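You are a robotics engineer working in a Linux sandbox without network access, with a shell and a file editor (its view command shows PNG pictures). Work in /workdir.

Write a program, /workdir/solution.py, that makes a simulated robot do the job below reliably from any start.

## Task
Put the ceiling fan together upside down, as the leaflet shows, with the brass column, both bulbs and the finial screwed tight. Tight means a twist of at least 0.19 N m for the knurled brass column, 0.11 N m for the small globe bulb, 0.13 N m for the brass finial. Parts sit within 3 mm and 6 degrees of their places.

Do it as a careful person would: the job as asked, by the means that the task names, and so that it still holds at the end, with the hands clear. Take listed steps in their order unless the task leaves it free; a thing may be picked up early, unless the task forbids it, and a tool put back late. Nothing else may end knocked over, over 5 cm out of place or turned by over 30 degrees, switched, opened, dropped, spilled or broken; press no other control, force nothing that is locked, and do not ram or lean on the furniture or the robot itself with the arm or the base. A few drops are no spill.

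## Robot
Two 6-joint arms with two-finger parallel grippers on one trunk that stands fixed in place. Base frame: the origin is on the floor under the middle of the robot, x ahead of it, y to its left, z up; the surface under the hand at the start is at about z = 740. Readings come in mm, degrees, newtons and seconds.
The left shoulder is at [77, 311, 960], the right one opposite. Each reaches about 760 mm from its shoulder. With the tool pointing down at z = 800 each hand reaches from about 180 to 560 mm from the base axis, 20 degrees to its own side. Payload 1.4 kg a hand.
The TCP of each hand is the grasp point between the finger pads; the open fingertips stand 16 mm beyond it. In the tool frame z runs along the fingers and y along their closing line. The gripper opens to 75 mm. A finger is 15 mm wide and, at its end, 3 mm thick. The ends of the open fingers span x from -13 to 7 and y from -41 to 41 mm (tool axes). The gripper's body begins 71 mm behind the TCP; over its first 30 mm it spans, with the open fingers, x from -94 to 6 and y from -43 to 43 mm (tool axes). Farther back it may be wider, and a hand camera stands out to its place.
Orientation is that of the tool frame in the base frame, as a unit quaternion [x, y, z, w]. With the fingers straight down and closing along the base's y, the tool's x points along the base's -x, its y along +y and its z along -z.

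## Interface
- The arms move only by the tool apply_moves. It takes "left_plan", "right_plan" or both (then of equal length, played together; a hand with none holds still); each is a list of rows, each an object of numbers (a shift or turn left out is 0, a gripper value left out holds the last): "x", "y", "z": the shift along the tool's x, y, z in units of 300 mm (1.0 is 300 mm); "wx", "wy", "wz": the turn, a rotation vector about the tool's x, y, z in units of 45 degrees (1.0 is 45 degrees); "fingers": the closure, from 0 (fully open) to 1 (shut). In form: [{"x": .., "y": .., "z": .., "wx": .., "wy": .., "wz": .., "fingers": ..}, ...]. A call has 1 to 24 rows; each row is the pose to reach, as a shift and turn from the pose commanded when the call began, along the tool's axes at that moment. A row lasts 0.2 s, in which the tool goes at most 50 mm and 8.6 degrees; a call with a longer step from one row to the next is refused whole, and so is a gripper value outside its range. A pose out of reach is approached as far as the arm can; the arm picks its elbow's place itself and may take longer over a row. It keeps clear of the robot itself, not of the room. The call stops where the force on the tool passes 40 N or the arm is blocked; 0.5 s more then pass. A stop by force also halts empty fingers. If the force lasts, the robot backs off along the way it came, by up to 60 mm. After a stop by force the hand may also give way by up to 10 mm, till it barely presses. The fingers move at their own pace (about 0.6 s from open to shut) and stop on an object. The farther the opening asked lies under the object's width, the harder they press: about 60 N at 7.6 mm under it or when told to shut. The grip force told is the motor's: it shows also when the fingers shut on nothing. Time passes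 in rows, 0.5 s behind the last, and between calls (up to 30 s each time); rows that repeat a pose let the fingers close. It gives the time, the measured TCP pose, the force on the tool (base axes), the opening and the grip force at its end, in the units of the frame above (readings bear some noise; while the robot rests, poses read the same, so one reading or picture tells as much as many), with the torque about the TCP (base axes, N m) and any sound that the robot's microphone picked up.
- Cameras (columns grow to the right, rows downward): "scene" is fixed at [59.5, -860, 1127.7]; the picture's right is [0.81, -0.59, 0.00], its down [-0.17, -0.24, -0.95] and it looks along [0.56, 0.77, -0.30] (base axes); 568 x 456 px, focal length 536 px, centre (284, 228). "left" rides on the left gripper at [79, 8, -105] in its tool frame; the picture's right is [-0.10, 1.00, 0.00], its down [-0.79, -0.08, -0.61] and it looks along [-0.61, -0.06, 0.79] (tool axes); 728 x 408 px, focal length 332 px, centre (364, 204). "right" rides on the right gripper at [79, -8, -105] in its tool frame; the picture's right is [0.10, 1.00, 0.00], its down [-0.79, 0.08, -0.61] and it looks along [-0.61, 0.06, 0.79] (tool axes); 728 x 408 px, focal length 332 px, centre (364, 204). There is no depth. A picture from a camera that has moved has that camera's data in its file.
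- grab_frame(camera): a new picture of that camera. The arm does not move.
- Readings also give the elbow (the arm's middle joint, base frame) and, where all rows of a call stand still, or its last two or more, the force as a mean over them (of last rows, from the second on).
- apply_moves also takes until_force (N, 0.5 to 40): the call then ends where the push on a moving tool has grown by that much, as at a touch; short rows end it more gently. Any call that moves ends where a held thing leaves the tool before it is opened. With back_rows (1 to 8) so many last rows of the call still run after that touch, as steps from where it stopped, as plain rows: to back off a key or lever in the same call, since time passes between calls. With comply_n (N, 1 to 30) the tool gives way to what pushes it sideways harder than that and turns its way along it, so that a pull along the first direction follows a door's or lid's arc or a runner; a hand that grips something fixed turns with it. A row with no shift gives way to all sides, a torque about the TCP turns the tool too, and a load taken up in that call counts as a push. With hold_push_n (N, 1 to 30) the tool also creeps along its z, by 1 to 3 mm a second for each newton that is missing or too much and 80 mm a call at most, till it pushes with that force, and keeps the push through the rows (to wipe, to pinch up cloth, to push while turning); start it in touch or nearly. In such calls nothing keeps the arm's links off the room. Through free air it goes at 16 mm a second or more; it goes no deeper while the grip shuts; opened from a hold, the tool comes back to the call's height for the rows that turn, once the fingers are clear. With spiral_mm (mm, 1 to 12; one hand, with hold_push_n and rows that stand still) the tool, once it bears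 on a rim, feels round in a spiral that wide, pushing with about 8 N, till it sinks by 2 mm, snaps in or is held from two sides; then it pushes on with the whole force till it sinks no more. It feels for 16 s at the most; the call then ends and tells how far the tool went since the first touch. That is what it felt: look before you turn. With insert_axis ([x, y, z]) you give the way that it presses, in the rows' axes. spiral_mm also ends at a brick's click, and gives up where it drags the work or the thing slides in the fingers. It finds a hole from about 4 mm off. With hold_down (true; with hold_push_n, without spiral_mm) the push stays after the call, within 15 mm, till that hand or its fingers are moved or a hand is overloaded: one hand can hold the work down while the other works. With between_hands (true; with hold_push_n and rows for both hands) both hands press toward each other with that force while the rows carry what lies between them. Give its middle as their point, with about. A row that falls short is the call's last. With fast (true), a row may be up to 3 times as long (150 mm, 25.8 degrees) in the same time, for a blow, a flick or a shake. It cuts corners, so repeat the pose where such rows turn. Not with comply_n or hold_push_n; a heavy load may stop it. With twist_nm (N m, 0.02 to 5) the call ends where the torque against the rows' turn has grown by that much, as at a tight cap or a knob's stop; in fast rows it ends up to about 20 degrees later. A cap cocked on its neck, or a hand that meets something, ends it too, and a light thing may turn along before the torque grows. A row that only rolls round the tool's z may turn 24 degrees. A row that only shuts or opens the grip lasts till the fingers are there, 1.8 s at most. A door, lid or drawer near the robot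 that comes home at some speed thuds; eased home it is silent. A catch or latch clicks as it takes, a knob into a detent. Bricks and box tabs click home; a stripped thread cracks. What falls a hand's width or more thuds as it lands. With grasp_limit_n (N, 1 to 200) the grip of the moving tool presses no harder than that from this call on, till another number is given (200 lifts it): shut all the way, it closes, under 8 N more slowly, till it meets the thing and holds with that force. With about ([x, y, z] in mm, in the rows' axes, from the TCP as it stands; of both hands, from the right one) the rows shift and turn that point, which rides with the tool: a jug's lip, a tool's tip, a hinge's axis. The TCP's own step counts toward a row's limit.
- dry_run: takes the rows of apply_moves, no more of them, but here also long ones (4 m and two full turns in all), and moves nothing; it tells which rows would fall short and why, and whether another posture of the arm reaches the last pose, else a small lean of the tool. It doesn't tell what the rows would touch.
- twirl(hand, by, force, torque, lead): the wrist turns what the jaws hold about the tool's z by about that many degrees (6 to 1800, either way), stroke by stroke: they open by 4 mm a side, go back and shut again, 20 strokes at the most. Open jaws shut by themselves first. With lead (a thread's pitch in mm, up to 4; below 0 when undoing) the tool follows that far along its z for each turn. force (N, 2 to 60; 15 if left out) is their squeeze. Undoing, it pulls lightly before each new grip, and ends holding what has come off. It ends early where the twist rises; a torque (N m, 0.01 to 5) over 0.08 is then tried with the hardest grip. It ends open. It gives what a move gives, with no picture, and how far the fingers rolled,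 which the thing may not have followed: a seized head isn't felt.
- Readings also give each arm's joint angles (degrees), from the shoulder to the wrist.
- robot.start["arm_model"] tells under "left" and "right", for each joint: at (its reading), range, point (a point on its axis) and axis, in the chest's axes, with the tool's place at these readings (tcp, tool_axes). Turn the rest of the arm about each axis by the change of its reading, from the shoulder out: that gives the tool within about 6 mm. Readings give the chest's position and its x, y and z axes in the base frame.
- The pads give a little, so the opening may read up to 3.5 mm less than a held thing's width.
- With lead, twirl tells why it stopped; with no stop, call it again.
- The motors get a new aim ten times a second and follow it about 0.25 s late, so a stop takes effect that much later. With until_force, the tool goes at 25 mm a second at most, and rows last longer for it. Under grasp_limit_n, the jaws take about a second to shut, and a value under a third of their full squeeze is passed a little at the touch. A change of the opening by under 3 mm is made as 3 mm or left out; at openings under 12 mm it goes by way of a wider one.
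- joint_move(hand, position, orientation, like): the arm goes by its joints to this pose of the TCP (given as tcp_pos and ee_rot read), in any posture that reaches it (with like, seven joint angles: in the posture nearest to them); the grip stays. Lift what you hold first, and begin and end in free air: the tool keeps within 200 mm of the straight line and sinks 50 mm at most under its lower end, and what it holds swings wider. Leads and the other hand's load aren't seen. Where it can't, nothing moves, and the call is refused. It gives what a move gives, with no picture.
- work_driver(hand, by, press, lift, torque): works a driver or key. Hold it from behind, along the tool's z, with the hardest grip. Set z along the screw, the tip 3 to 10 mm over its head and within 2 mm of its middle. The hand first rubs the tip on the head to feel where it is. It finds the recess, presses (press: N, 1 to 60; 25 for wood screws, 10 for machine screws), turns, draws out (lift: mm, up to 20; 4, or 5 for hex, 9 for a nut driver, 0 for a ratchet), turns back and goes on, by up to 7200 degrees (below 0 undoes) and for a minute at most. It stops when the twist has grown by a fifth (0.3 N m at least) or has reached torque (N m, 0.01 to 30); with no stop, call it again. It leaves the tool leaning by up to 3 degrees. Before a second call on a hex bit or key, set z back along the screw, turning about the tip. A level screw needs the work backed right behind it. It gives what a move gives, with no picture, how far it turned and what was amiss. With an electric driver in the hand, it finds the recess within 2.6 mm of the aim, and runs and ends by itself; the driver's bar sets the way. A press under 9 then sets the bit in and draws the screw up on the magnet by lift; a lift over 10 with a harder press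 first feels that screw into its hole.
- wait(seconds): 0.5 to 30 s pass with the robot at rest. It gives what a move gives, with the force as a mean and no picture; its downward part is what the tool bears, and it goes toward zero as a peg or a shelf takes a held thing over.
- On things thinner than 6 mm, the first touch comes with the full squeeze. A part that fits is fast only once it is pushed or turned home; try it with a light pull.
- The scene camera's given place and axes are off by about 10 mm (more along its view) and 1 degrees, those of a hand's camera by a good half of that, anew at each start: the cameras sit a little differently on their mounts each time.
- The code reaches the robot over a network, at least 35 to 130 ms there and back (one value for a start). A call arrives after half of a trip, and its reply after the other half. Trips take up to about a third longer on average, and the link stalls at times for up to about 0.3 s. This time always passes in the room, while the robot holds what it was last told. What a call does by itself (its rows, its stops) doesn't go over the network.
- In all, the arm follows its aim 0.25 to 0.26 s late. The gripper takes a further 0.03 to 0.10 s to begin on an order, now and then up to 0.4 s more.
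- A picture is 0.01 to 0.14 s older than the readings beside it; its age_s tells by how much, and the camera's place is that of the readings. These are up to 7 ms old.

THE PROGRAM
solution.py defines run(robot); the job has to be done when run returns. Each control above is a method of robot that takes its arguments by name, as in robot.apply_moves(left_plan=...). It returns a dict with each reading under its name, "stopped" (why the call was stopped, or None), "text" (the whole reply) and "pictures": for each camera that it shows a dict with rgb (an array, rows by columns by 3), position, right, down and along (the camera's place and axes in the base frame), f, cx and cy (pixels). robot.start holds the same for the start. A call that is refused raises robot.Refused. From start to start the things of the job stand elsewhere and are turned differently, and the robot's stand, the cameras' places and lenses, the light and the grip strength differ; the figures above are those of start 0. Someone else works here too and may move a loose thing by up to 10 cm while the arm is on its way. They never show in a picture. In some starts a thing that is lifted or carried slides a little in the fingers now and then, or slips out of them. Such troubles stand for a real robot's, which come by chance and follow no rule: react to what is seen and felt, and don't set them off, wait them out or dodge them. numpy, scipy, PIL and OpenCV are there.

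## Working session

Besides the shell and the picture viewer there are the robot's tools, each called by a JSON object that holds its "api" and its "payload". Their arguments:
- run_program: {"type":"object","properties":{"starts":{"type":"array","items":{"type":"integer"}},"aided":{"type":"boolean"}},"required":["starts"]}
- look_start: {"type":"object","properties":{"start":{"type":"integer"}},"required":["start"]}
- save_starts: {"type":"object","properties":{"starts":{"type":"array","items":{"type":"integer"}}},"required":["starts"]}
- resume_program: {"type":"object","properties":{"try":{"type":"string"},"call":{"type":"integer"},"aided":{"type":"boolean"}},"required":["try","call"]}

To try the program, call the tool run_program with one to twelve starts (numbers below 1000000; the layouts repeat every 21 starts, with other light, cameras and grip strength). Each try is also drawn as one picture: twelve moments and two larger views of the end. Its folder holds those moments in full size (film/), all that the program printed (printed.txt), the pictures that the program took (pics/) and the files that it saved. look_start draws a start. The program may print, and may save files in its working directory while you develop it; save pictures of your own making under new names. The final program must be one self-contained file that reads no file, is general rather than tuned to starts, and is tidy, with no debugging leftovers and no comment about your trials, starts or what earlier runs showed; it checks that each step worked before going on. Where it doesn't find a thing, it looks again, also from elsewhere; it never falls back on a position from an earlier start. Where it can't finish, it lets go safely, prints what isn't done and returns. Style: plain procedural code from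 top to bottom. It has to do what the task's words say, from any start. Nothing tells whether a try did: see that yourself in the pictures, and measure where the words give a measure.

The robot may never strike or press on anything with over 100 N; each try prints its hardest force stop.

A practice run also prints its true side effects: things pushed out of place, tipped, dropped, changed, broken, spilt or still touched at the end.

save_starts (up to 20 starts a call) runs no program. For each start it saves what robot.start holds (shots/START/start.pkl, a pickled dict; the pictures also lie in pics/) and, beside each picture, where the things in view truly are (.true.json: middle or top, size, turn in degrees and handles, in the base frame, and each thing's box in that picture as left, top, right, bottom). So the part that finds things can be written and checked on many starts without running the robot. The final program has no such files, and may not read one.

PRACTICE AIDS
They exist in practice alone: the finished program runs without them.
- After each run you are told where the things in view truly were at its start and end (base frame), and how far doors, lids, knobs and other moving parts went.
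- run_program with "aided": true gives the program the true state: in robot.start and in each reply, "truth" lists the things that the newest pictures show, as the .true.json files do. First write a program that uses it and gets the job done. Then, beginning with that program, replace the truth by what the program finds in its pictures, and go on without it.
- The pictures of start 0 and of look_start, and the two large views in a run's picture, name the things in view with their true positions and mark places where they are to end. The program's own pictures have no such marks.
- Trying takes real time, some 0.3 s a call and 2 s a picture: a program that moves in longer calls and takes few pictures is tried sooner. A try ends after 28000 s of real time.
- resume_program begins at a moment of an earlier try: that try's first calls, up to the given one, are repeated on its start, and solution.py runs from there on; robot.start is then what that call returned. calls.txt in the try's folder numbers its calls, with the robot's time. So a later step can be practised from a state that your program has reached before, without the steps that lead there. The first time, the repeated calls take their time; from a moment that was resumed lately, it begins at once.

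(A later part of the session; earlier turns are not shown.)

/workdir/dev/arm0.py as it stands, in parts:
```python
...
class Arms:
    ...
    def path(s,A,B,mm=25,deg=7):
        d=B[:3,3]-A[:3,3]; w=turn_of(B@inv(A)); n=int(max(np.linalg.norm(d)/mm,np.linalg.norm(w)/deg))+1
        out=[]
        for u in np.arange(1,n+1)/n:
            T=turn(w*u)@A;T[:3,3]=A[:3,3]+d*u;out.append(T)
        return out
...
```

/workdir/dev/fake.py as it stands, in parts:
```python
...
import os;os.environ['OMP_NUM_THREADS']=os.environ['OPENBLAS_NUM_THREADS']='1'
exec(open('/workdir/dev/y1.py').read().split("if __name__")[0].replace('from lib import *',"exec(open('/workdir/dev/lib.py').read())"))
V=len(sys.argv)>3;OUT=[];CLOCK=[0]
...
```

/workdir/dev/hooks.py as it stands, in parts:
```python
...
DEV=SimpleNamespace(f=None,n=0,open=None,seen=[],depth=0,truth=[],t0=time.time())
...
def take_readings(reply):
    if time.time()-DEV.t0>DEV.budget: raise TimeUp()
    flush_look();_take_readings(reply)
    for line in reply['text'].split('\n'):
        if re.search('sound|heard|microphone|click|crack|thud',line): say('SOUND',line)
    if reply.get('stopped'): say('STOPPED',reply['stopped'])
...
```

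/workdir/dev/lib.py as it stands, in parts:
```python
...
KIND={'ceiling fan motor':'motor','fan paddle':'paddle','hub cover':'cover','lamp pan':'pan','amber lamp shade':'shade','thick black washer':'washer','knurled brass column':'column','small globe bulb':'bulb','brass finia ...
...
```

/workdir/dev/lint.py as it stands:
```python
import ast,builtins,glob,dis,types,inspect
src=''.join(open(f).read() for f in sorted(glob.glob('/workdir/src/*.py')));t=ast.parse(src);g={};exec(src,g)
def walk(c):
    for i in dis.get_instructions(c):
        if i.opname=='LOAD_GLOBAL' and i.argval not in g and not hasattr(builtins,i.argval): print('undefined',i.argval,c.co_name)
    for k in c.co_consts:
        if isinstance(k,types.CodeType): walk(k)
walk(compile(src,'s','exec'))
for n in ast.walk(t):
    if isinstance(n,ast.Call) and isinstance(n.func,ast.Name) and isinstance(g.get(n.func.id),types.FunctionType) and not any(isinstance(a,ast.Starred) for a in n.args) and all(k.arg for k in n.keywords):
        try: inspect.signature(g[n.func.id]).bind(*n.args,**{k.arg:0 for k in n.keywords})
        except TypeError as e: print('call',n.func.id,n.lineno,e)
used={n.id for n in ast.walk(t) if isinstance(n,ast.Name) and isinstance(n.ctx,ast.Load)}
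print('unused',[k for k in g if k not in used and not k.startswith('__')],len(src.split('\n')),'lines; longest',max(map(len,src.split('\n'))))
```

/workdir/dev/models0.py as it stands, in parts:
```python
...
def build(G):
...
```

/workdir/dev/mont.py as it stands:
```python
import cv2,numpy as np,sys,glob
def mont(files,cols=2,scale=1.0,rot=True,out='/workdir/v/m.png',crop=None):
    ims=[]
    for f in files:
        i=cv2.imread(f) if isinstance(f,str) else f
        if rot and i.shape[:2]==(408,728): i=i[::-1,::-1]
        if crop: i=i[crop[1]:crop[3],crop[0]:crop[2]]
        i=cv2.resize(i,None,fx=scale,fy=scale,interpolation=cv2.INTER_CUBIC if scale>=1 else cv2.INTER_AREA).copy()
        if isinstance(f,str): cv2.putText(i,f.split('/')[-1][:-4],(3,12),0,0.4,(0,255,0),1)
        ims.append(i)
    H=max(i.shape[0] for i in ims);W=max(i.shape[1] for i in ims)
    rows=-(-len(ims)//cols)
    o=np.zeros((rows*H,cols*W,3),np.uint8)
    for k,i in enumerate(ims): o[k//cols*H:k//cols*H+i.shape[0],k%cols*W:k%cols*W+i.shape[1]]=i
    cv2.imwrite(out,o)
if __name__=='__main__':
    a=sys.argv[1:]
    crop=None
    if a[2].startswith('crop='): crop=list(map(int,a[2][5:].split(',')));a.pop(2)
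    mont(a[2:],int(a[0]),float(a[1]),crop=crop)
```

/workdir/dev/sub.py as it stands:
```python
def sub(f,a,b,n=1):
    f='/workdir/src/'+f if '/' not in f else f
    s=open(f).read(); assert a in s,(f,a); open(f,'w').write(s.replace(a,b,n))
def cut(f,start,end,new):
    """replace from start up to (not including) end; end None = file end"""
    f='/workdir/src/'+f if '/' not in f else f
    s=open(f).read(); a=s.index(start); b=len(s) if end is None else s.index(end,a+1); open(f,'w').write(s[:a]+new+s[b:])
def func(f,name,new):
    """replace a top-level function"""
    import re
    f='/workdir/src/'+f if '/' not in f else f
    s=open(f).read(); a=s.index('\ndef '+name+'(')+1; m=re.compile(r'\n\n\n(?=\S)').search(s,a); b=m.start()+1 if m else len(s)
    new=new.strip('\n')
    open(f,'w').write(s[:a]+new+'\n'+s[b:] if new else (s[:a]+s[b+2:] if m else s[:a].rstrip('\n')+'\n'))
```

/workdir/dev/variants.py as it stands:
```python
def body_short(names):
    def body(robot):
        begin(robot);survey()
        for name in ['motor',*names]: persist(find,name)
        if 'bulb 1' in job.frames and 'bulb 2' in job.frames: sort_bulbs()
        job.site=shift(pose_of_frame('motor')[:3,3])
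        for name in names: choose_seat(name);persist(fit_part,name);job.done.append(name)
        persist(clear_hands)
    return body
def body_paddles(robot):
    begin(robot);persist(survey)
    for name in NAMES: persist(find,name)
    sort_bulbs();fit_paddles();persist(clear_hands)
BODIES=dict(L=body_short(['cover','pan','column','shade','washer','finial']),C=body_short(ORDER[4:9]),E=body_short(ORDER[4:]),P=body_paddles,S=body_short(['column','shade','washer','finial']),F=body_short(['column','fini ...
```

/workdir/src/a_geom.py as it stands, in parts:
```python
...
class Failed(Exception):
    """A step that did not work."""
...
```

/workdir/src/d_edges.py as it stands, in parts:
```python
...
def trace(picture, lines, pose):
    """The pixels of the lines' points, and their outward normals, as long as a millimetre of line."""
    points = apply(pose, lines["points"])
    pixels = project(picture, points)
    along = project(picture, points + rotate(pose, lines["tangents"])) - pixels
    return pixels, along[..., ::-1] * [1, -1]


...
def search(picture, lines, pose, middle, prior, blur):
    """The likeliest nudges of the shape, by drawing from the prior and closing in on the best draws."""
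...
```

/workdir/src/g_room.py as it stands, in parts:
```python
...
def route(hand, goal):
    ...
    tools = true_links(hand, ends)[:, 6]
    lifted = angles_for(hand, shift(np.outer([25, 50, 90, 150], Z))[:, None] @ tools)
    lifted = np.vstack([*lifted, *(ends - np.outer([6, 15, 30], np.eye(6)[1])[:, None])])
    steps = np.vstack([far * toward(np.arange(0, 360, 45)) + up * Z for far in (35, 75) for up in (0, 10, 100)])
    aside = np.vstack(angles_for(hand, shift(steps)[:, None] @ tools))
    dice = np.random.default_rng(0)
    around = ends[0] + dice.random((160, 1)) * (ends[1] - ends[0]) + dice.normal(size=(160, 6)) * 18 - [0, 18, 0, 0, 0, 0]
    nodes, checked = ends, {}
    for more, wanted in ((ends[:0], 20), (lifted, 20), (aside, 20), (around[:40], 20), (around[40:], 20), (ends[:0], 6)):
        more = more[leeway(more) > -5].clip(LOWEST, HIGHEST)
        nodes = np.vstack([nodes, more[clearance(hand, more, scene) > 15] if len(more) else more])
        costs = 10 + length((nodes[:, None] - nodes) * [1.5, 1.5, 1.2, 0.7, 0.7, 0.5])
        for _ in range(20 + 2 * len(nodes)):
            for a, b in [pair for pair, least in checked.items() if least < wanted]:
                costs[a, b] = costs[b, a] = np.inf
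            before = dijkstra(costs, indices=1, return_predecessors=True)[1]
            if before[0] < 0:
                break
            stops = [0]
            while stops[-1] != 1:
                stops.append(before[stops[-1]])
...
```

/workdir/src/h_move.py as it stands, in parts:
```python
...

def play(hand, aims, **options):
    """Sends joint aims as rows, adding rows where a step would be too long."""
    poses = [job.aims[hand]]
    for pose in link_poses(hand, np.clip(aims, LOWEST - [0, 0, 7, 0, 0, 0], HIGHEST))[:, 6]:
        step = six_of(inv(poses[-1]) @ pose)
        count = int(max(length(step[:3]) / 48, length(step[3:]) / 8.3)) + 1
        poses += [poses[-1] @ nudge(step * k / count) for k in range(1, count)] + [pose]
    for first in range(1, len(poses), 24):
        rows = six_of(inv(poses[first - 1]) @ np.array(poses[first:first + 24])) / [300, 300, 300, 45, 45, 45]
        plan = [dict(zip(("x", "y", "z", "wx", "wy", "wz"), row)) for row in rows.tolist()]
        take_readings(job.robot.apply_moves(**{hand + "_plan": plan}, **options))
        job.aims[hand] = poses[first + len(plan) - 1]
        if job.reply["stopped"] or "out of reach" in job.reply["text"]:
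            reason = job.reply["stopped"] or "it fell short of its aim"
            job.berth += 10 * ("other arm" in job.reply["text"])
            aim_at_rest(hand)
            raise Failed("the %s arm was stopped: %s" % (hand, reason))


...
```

```bash
cd /workdir; python - <<'E'
import sys;sys.path.insert(0,'/workdir/dev')
from sub import *
sub('g_room.py','(lifted, 20), (aside, 20), (around[:40], 20), (around[40:], 20)','(lifted, 20), (around[:40], 20), (aside, 20), (around[40:], 20)')
sub('g_room.py','for _ in range(20 + 2 * len(nodes)):','for _ in range(2 * len(nodes)):')
E
cd dev; (BS=-13 timeout 250 python fake.py "[10]" 100 | grep -v tight;  timeout 250 python fake.py "[20,10]" 0 | grep -v tight) & timeout 400 python fake.py "[20,13,15,17]" 300 | grep -v tight; wait; cd ..; cat src/a_geom.py | sed -n 30,95p; cat src/d_edges.py
```

```text
10 robot 1172 s, cpu 41 s: 
20 robot 1054 s, cpu 38 s: 
10 robot 1112 s, cpu 28 s: B2 askew 38 depth 4 | B1 r0.09(g0.18 s0.77 p70)
20 robot 1076 s, cpu 39 s: 
13 robot 1136 s, cpu 27 s: 
15 robot 1095 s, cpu 41 s: B2 askew 28 depth 9 | B1 askew 47 depth 4
17 robot 1121 s, cpu 45 s: B1 askew 38 depth 6 | B2 askew 10 depth 12


def shift(x, y=None, z=None):
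    vector = np.asarray(x if y is None else (x, y, z), float)
    pose = np.tile(np.eye(4), vector.shape[:-1] + (1, 1))
    pose[..., :3, 3] = vector
    return pose


def turn(vector, about=None):
    """The rotation by a rotation vector, about the origin or a given point."""
    vector = np.asarray(vector, float)
    pose = shift(0 * vector)
    matrices = Rotation.from_rotvec(np.radians(vector.reshape(-1, 3))).as_matrix()
    pose[..., :3, :3] = matrices.reshape(vector.shape + (3,))
    return pose if about is None else shift(about) @ pose @ shift(-np.asarray(about))


def spin(axis, angles, about=None):
    return turn(np.multiply.outer(angles, axis), about)


def turn_of(pose):
    return np.degrees(Rotation.from_matrix(pose[..., :3, :3]).as_rotvec())


def nudge(six, about=(0, 0, 0)):
    """A turn about a point and a shift, as one pose."""
    return shift(six[..., :3]) @ turn(six[..., 3:], about)


def six_of(pose):
    return np.concatenate([pose[..., :3, 3], turn_of(pose)], -1)


def inv(pose):
    return np.linalg.inv(pose)


def rotate(pose, vectors):
    return np.asarray(vectors, float) @ pose[..., :3, :3].swapaxes(-1, -2)


def apply(pose, points):
    turned = rotate(pose, points)
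    return turned + (pose[..., :3, 3] if np.ndim(points) == 1 else pose[..., None, :3, 3])


def heading(v):
    return np.degrees(np.arctan2(v[..., 1], v[..., 0]))


def toward(angle):
    angle = np.radians(angle)
    return np.stack([np.cos(angle), np.sin(angle), 0 * angle], -1)


def wrap(angle, period=360.0):
    return (angle + period / 2) % period - period / 2


def tool_pose(point, yaw, pitch):
    """Fingers down at pitch 0, and level toward yaw at pitch 90."""
    return shift(point) @ spin(Z, yaw) @ spin(Y, 180 - np.asarray(pitch))


# ---------------------------------------------------------------- fitting shapes to pictures
# Poses here are in the camera's frame. Blinds are the (shape, pose, margin) of what may hide a shape.

BEVEL = 0.9     # how far a seen edge may lie outside or inside the true one


def prepare(picture):
    """Adds what the edge search needs to a camera's picture."""
    smooth = cv2.GaussianBlur(picture["rgb"].astype(np.float32), (0, 0), 0.7)
    channels = cv2.transform(smooth, np.array([[1 / 3, 1 / 3, 1 / 3], [1, -1, 0], [0, 1, -1]]))
    slopes = [cv2.Sobel(channels, cv2.CV_32F, *d, scale=0.125) for d in ((1, 0), (0, 1))]
    return dict(rgb=smooth, floor=1.5 + 0.025 * channels[..., 0], slopes=slopes, f=picture["f"],
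                centre=np.array([picture["cx"], picture["cy"]]) - 0.5)


def project(picture, points):
    return points[..., :2] / np.maximum(points[..., 2:], 1.0) * picture["f"] + picture["centre"]


def inside(picture, pixels, border=3):
    height, width = picture["floor"].shape
    return ((pixels > border) & (pixels < [width - 1 - border, height - 1 - border])).all(-1)


def sample(image, pixels):
    pixels = pixels.astype(np.float32)
    return cv2.remap(image, pixels[..., 0], pixels[..., 1], cv2.INTER_LINEAR, borderMode=cv2.BORDER_REPLICATE)


def visible_lines(picture, shape, pose, blinds):
    """The points on the shape's lines that the picture can show; their tangents keep the shape on one side."""
    rows, shown = contour(shape, inv(pose)[:3, 3])
    points = apply(pose, rows[:, :3])
    keep = np.flatnonzero(shown & (points[:, 2] > 25) & inside(picture, project(picture, points)))
    for other, other_pose, margin in [(shape, pose, -0.4), *blinds]:
        back = inv(other_pose)
        keep = keep[~hidden(apply(back, points[keep]), back[:3, 3], other, margin)]
    rows = rows[keep]
    side = (np.cross(rows[:, 3:6], rows[:, :3] - inv(pose)[:3, 3]) * rows[:, 6:9]).sum(1)
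    lines = dict(points=rows[:, :3], tangents=rows[:, 3:6] * np.where(side < 0, -1, 1)[:, None],
                 normals=unit(rows[:, 6:9]), tones=rows[:, 10])
    return dict(lines, weights=np.minimum(1, length(trace(picture, lines, pose)[1]) * rows[:, 9] / 4))


def trace(picture, lines, pose):
    """The pixels of the lines' points, and their outward normals, as long as a millimetre of line."""
    points = apply(pose, lines["points"])
    pixels = project(picture, points)
    along = project(picture, points + rotate(pose, lines["tangents"])) - pixels
    return pixels, along[..., ::-1] * [1, -1]


def edge_candidates(picture, pixels, normals, tones, reach):
    """Offsets along each normal at which the contrast peaks, and how much each is like such an edge."""
    steps = np.arange(-reach - 1, reach + 1.1, 1.0)
    pixels = pixels[:, None] + steps[:, None] * normals[:, None]
    slope_x, slope_y = (sample(slope, pixels) for slope in picture["slopes"])
    across = slope_x * normals[:, None, :1] + slope_y * normals[:, None, 1:]
    contrast = length(across)
    aligned = contrast ** 2 / ((slope_x ** 2 + slope_y ** 2).sum(2) + 0.3)
    likeness = contrast ** 2 / (contrast ** 2 + sample(picture["floor"], pixels) ** 2) * aligned ** 4
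    likeness *= np.where(across[..., 0] * tones[:, None] > 0, 0.15, 1.0)
    before, here, after = contrast[:, :-2], contrast[:, 1:-1], contrast[:, 2:]
    peak = (here > before) & (here >= after)
    offsets = steps[1:-1] + peak * 0.5 * (before - after) / np.minimum(before - 2 * here + after, -1e-6)
    return offsets, peak * likeness[:, 1:-1] * np.sqrt(here / (here.max(1, keepdims=True) + 1e-6))


def edge_distances(picture):
    """For 24 directions, each pixel's distance to an edge that gets lighter that way; then to one of either sense."""
    if "distances" not in picture:
        slopes = [(slope * (100 / picture["floor"][..., None])).astype(np.int16) for slope in picture["slopes"]]
        rows, columns = np.nonzero(cv2.Canny(*slopes, 60, 110, L2gradient=True))
        slope = np.stack([s[rows, columns] for s in picture["slopes"]], -1)
        strongest = slope[np.arange(len(rows)), length(slope).argmax(1)]
        direction = heading(strongest) + 180 * ((strongest * slope[:, 0]).sum(1) < 0)
        maps = []
        for angle in range(0, 360, 15):
            blank, these = np.ones(picture["floor"].shape, np.uint8), np.abs(wrap(direction - angle)) < 16
            blank[rows[these], columns[these]] = 0
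            maps.append(cv2.convertScaleAbs(cv2.distanceTransform(blank, cv2.DIST_L2, 3).clip(0, 60), alpha=4))
        picture["distances"] = np.stack(maps + [np.minimum(maps[k], maps[k - 12]) for k in range(24)])
    return picture["distances"]


def overlap(picture, lines, poses, slack):
    """The share of the lines that lies within about slack pixels of a like edge, for each of the poses."""
    pixels, normals = trace(picture, lines, poses)
    seen = inside(picture, pixels)
    layer = np.round(heading(normals) / 15).astype(int) % 24 + 24 * (lines["tones"] == 0)
    columns, rows = np.moveaxis(np.round(pixels).astype(int) * seen[..., None], -1, 0)
    closeness = np.exp(-0.5 * (np.arange(256) / 4 / slack) ** 2)[edge_distances(picture)[layer, rows, columns]]
    return np.where(seen, closeness, 0.25) @ lines["weights"] / lines["weights"].sum()


def pixel_rates(picture, lines, pose, middle):
    """How far each line point moves along its normal as the shape is nudged about its middle, and as it swells."""
    pixels, normals = trace(picture, lines, pose)
    probes = [*apply(nudge(0.01 * np.eye(6), middle) @ pose, lines["points"]),
              apply(pose, lines["points"] + 0.01 * lines["normals"])]
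    return pixels, unit(normals), 100 * ((project(picture, np.array(probes)) - pixels) * unit(normals)).sum(-1).T


def search(picture, lines, pose, middle, prior, blur):
    """The likeliest nudges of the shape, by drawing from the prior and closing in on the best draws."""
    some = {key: values[::1 + len(values) // 90] for key, values in lines.items()}
    root, dice = np.linalg.cholesky(prior), np.random.default_rng(0)
    parents, scale = np.zeros((1, 6)), 1.3
    while True:
        draws = parents[np.arange(900) % len(parents)] + dice.normal(size=(900, 6)) * scale
        draws[:len(parents)] = parents
        slack = max(1.3, 0.3 * blur * scale)
        scores = 40 * overlap(picture, some, nudge(draws @ root.T, middle) @ pose, slack) - (draws ** 2).sum(1) / 2
        order = np.argsort(-scores)
        if blur * scale < 2:
            return draws[order[:8]].mean(0) @ root.T
        parents, scale = draws[order[:int(6 + 40 * scale)]], scale * 0.45


def align(picture, shape, pose, middle, prior, blinds):
    """Nudges a shape onto the picture's edges, given the covariance of that nudge.

    Bevels and glints make a part look a little thicker or thinner, so the shape may also swell.
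    Returns the nudge, its new covariance, the amount of line in view and the share of it that matches.
    """
    six, swell, firmness = np.zeros(6), 0.0, np.linalg.inv(block_diag(prior, BEVEL ** 2))
    lines = visible_lines(picture, shape, pose, blinds)
    if lines["weights"].sum() < 4:
        return six, prior, 0.0, 0.0
    rates = pixel_rates(picture, lines, pose, middle)[2][:, :6]
    blur = np.sqrt(np.average(((rates @ prior) * rates).sum(1), weights=lines["weights"]))
    if blur > 1.5:
        six = search(picture, lines, pose, middle, prior, blur)
    for stage, width in enumerate((2.0, 1.3, 0.9, 0.7)):
        now = nudge(six, middle) @ pose
        if stage in (0, 2):
            lines = visible_lines(picture, shape, now, blinds)
        if lines["weights"].sum() < 4:
            return 0 * six, prior, 0.0, 0.0
        pixels, normals, rates = pixel_rates(picture, lines, now, middle + six[:3])
        pixels = pixels + normals * rates[:, 6:] * swell
        offsets, likeness = edge_candidates(picture, pixels, normals, lines["tones"], int(2.5 * width + 1.5))
        step = np.zeros(7)
        for _ in range(5):
            share = likeness * np.exp(-0.5 * ((offsets - (rates @ step)[:, None]) / width) ** 2)
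            total = share.sum(1)
            aims = (share * offsets).sum(1) / (total + 1e-9)
            trust = lines["weights"] * total / (total + 0.2) / (0.5 + width ** 2)
            normal = firmness + rates.T @ (rates * trust[:, None])
            step = np.linalg.solve(normal, rates.T @ (aims * trust) - firmness @ np.r_[six, swell])
        six, swell = np.r_[six[:3] + step[:3], turn_of(turn(step[3:6]) @ turn(six[3:]))], swell + step[6]
    return six, np.linalg.inv(normal)[:6, :6], lines["weights"].sum(), np.average(total.clip(0, 1), weights=lines["weights"])
```

```bash
cd /workdir; cat dev/util.py | head -40; grep -n "KIND" dev/lib.py | head -3; ls runs/018_start84 | head -30; du -sh runs; df -h . | tail -1; head -c 600 runs/018_start84/calls.txt
```

```text
import numpy as np, pickle, time, sys
from kin import *
np.set_printoptions(precision=2,suppress=True,linewidth=200)
class Log:
    """Wraps the robot and records calls and replies."""
    def __init__(s,robot):
        s.r=robot; s.start=robot.start; s.Refused=robot.Refused; s.f=open('log.pkl','wb'); s.n=0
        pickle.dump(('start',{},s.strip(robot.start)),s.f)
    def strip(s,r):
        r=dict(r); r['pictures']={c:{k:v for k,v in p.items() if k!='rgb'} for c,p in r.get('pictures',{}).items()}
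        return r
    def __getattr__(s,name):
        def call(**k):
            s.n+=1
            try: r=getattr(s.r,name)(**k)
            except s.Refused as e:
                pickle.dump((name,k,{'refused':str(e)}),s.f); s.f.flush(); raise
            pickle.dump((name,k,s.strip(r)),s.f); s.f.flush()
            return r
        return call
def readlog(d):
    f=open(d+'/log.pkl','rb');o=[]
    while True:
        try:o.append(pickle.load(f))
        except EOFError: return o
43:KIND={'ceiling fan motor':'motor','fan paddle':'paddle','hub cover':'cover','lamp pan':'pan','amber lamp shade':'shade','thick black washer':'washer','knurled brass column':'column','small globe bulb':'bulb','brass finial':'finial','tan felt board':'board'}
69:    k=KIND[t['name']];c=np.array(t['centre'])
76:        k=KIND.get(t['name'])
calls.txt
film
film.png
j
log.pkl
looks.pkl
pics
printed.txt
solution.py
state_fit_bulb1.pkl
state_fit_bulb2.pkl
state_fit_column.pkl
state_fit_cover.pkl
state_fit_finial.pkl
state_fit_paddle1.pkl
state_fit_paddle2.pkl
state_fit_paddle3.pkl
state_fit_paddle4.pkl
state_fit_pan.pkl
state_fit_shade.pkl
state_fit_washer.pkl
state_sho_4.pkl
trace.txt
5.7G	runs
/dev/vda        252G  7.2G   74G   9% /
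1 1.3 s joint_move
2 2.2 s joint_move
3 5.9 s apply_moves
4 6.0 s grab_frame
5 17.8 s apply_moves
6 17.9 s grab_frame
7 22.1 s apply_moves
8 22.2 s grab_frame
9 25.6 s apply_moves
10 25.7 s grab_frame
11 29.3 s apply_moves
12 29.4 s grab_frame
13 33.3 s apply_moves
14 33.4 s grab_frame
15 36.5 s apply_moves
16 36.6 s grab_frame
17 39.6 s apply_moves
18 39.7 s grab_frame
19 42.5 s apply_moves
20 46.4 s apply_moves
21 46.5 s grab_frame
22 51.5 s apply_moves
23 51.6 s grab_frame
24 53.6 s apply_moves
25 53.7 s grab_frame
26 54.9 s apply_moves
27 57.2 s apply_moves
28 57.3 s grab_frame
29 62.0 s a
```

```bash
cd /workdir; python - <<'E'
import glob,re
S=[]
for f in sorted(glob.glob('/workdir/runs/018_*/trace.txt')):
    L=open(f).read().split('\n')
    for i,l in enumerate(L):
        if '= close_on' in l and re.search(r' o1[12]\.',l):
            m=re.findall(r'motor (\d+)/([\d.]+)',L[i-1])
            if m: S.append((float(m[-1][1]),int(m[-1][0])))
print(len(S),sorted(S)[:8])
E
cat > /tmp/e9.py <<'E'
import sys;sys.path.insert(0,'/workdir/dev')
from sub import *
sub('h_move.py','''        take_readings(job.robot.apply_moves(**{hand + "_plan": plan}, **options))
''','''        try:
            take_readings(job.robot.apply_moves(**{hand + "_plan": plan}))
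        except job.robot.Refused as refusal:
            raise Failed("a move of the %s arm was refused: %s" % (hand, refusal))
''')
sub('h_move.py','def play(hand, aims, **options):','def play(hand, aims):')
E
python /tmp/e9.py; grep -n "play(" src/*.py dev/hooks.py dev/variants.py
cat > dev/build.sh <<'E'
# build.sh dev|final
cd /workdir
if [ "$1" = final ]; then cat src/*.py > solution.py; exit; fi
( echo "import os,sys,time,pickle"; echo "os.environ['OMP_NUM_THREADS']=os.environ['OPENBLAS_NUM_THREADS']='1'"; cat src/*.py; echo "cv2.setNumThreads(1)"
  sed -n '/^class Log/,/^        return call/p' dev/util.py; grep '^KIND=' dev/lib.py; grep '^def angle_between' dev/lib.py; cat dev/hooks.py; echo "DEV.budget=${2:-235}*60" ) > solution.py
E
bash dev/build.sh dev; python -c "
exec(open('/workdir/solution.py').read());print('ok',DEV.budget)"; python dev/lint.py; cat dev/smoke.py
```

```text
66 [(0.43, 332), (0.44, 436), (0.45, 475), (0.46, 428), (0.49, 306), (0.5, 360), (0.5, 413), (0.5, 446)]
src/h_move.py:30:def play(hand, aims):
src/h_move.py:70:    play(hand, np.vstack([moving + LEAD * speeds, moving[-1], moving[-1], resting[-1]]))
ok 14100
unused [] 2197 lines; longest 129
"""real code paths on a saved look: hunt/scan/seek with hooks"""
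from show import *
import lib,os;os.chdir('/tmp')
L=looks('016_start44')
for n in (1,2,3,4,5,6,7,8):
    e=L[n];p=restore(e) if n==1 else (take_readings(e.before['reply']),prepare(dict(e.meta,rgb=cv2.imread('/workdir/runs/%s/j/%d.jpg'%(e.run,e.n))[...,::-1])))[1]
    job.shunned=[];lib.picture_from=lambda h:p;t=time.time();scan(e.cam);print(n,e.cam,'%.1fs'%(time.time()-t),[x for x in NAMES if x not in job.frames])
for x in NAMES[5:9]: print(x,six_of(job.frames[x][1]).round(0) if x in job.frames else None)
job.seats['washer']=('motor',shift(200*Z));forget('washer');job.last_seen['washer']=pose_of_frame('motor')[:3,3];print(hunt(p,e.cam,'washer'))
```

```bash
cd /workdir; for r in runs/017_start* runs/018_start*; do grep -n "held thing left\|has left the hand" $r/trace.txt | grep -v STOPPED | while read l; do n=${l%%:*}; echo "${r#runs/} $(head -$n $r/trace.txt | grep '> take' | tail -1 | cut -c1-40) | $(head -$n $r/trace.txt | grep 'close_on' | tail -1 | cut -c1-8) | $(echo $l | cut -c1-90)"; done; done; cat dev/txt.py
```

```text
017_start66  251.9 > take right bulb 2 [-5 1 43 141  |  273.4   | 128: 279.8 FAILED in lay_down : the right arm was stopped: stopped in row 9 (right hand): 
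017_start74  106.7 > take right washer [0 0 20 -169  |  124.1   | 45: 129.2 FAILED in lay_down : the right arm was stopped: stopped in row 5 (right hand): t
017_start74  195.3  > take right paddle 2 [24 0 14 0 |  212.1   | 85: 214.8 FAILED in take : the right arm was stopped: stopped in row 8 (right hand): the h
018_start101 1317.7  > take right finial [-9 0 13 0 1 | 1336.1   | 656:1338.8 FAILED in take : the right arm was stopped: stopped in row 7 (right hand): the 
018_start88  289.3  > take right paddle 1 [24 0 14 0 |  303.2   | 131: 305.7 FAILED in take : the right arm was stopped: stopped in row 7 (right hand): the 
018_start88  855.1  > take left pan [-6 0 20 0 132 0 |  873.3   | 439: 876.5 FAILED in take : the left arm was stopped: stopped in row 8 (left hand): the he
018_start88 1523.0  > take left washer [-8 -2 16 -18 | 1539.8   | 761:1542.9 FAILED in take : the left arm was stopped: stopped in row 6 (left hand): the he
018_start89  154.9  > take right paddle 2 [24 0 14 0 |  168.6   | 67: 175.1 FAILED in put_in : the right arm was stopped: stopped in row 11 (right hand): th
018_start89  386.2 > take right cover [-6 -2 28 -17  |  410.5   | 196: 416.9 FAILED in lay_down : the right arm was stopped: stopped in row 6 (right hand): 
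018_start90  612.0  > take left pan [-6 0 20 0 132 0 |  629.5   | 321: 635.5 FAILED in put_in : the left arm was stopped: stopped in row 8 (left hand): the 
import sys,pickle,re,glob,collections
C=collections.Counter()
for d in sorted(glob.glob('/workdir/runs/%s'%sys.argv[1])):
    f=open(d+'/log.pkl','rb');i=-1
    while True:
        try: n,k,r=pickle.load(f)
        except Exception: break
        i+=1
        if 'text' not in r or n=='grab_frame': continue
        for l in r['text'].split('\n'):
            if re.match(r'(t|left_\w+|right_\w+|(left|right)_(joint angles|mean force)|chest \w+):',l): continue
            key=re.sub(r'[-\d.]+','N',l)[:110];C[key]+=1
            if len(sys.argv)>2 and re.search(sys.argv[2],l): print(d[-7:],i,r.get('t'),l[:330])
for k,v in C.most_common(): print(v,k)
```

```bash
cd /workdir; cp -r src old/src_0010
```

```text
(no output)
```

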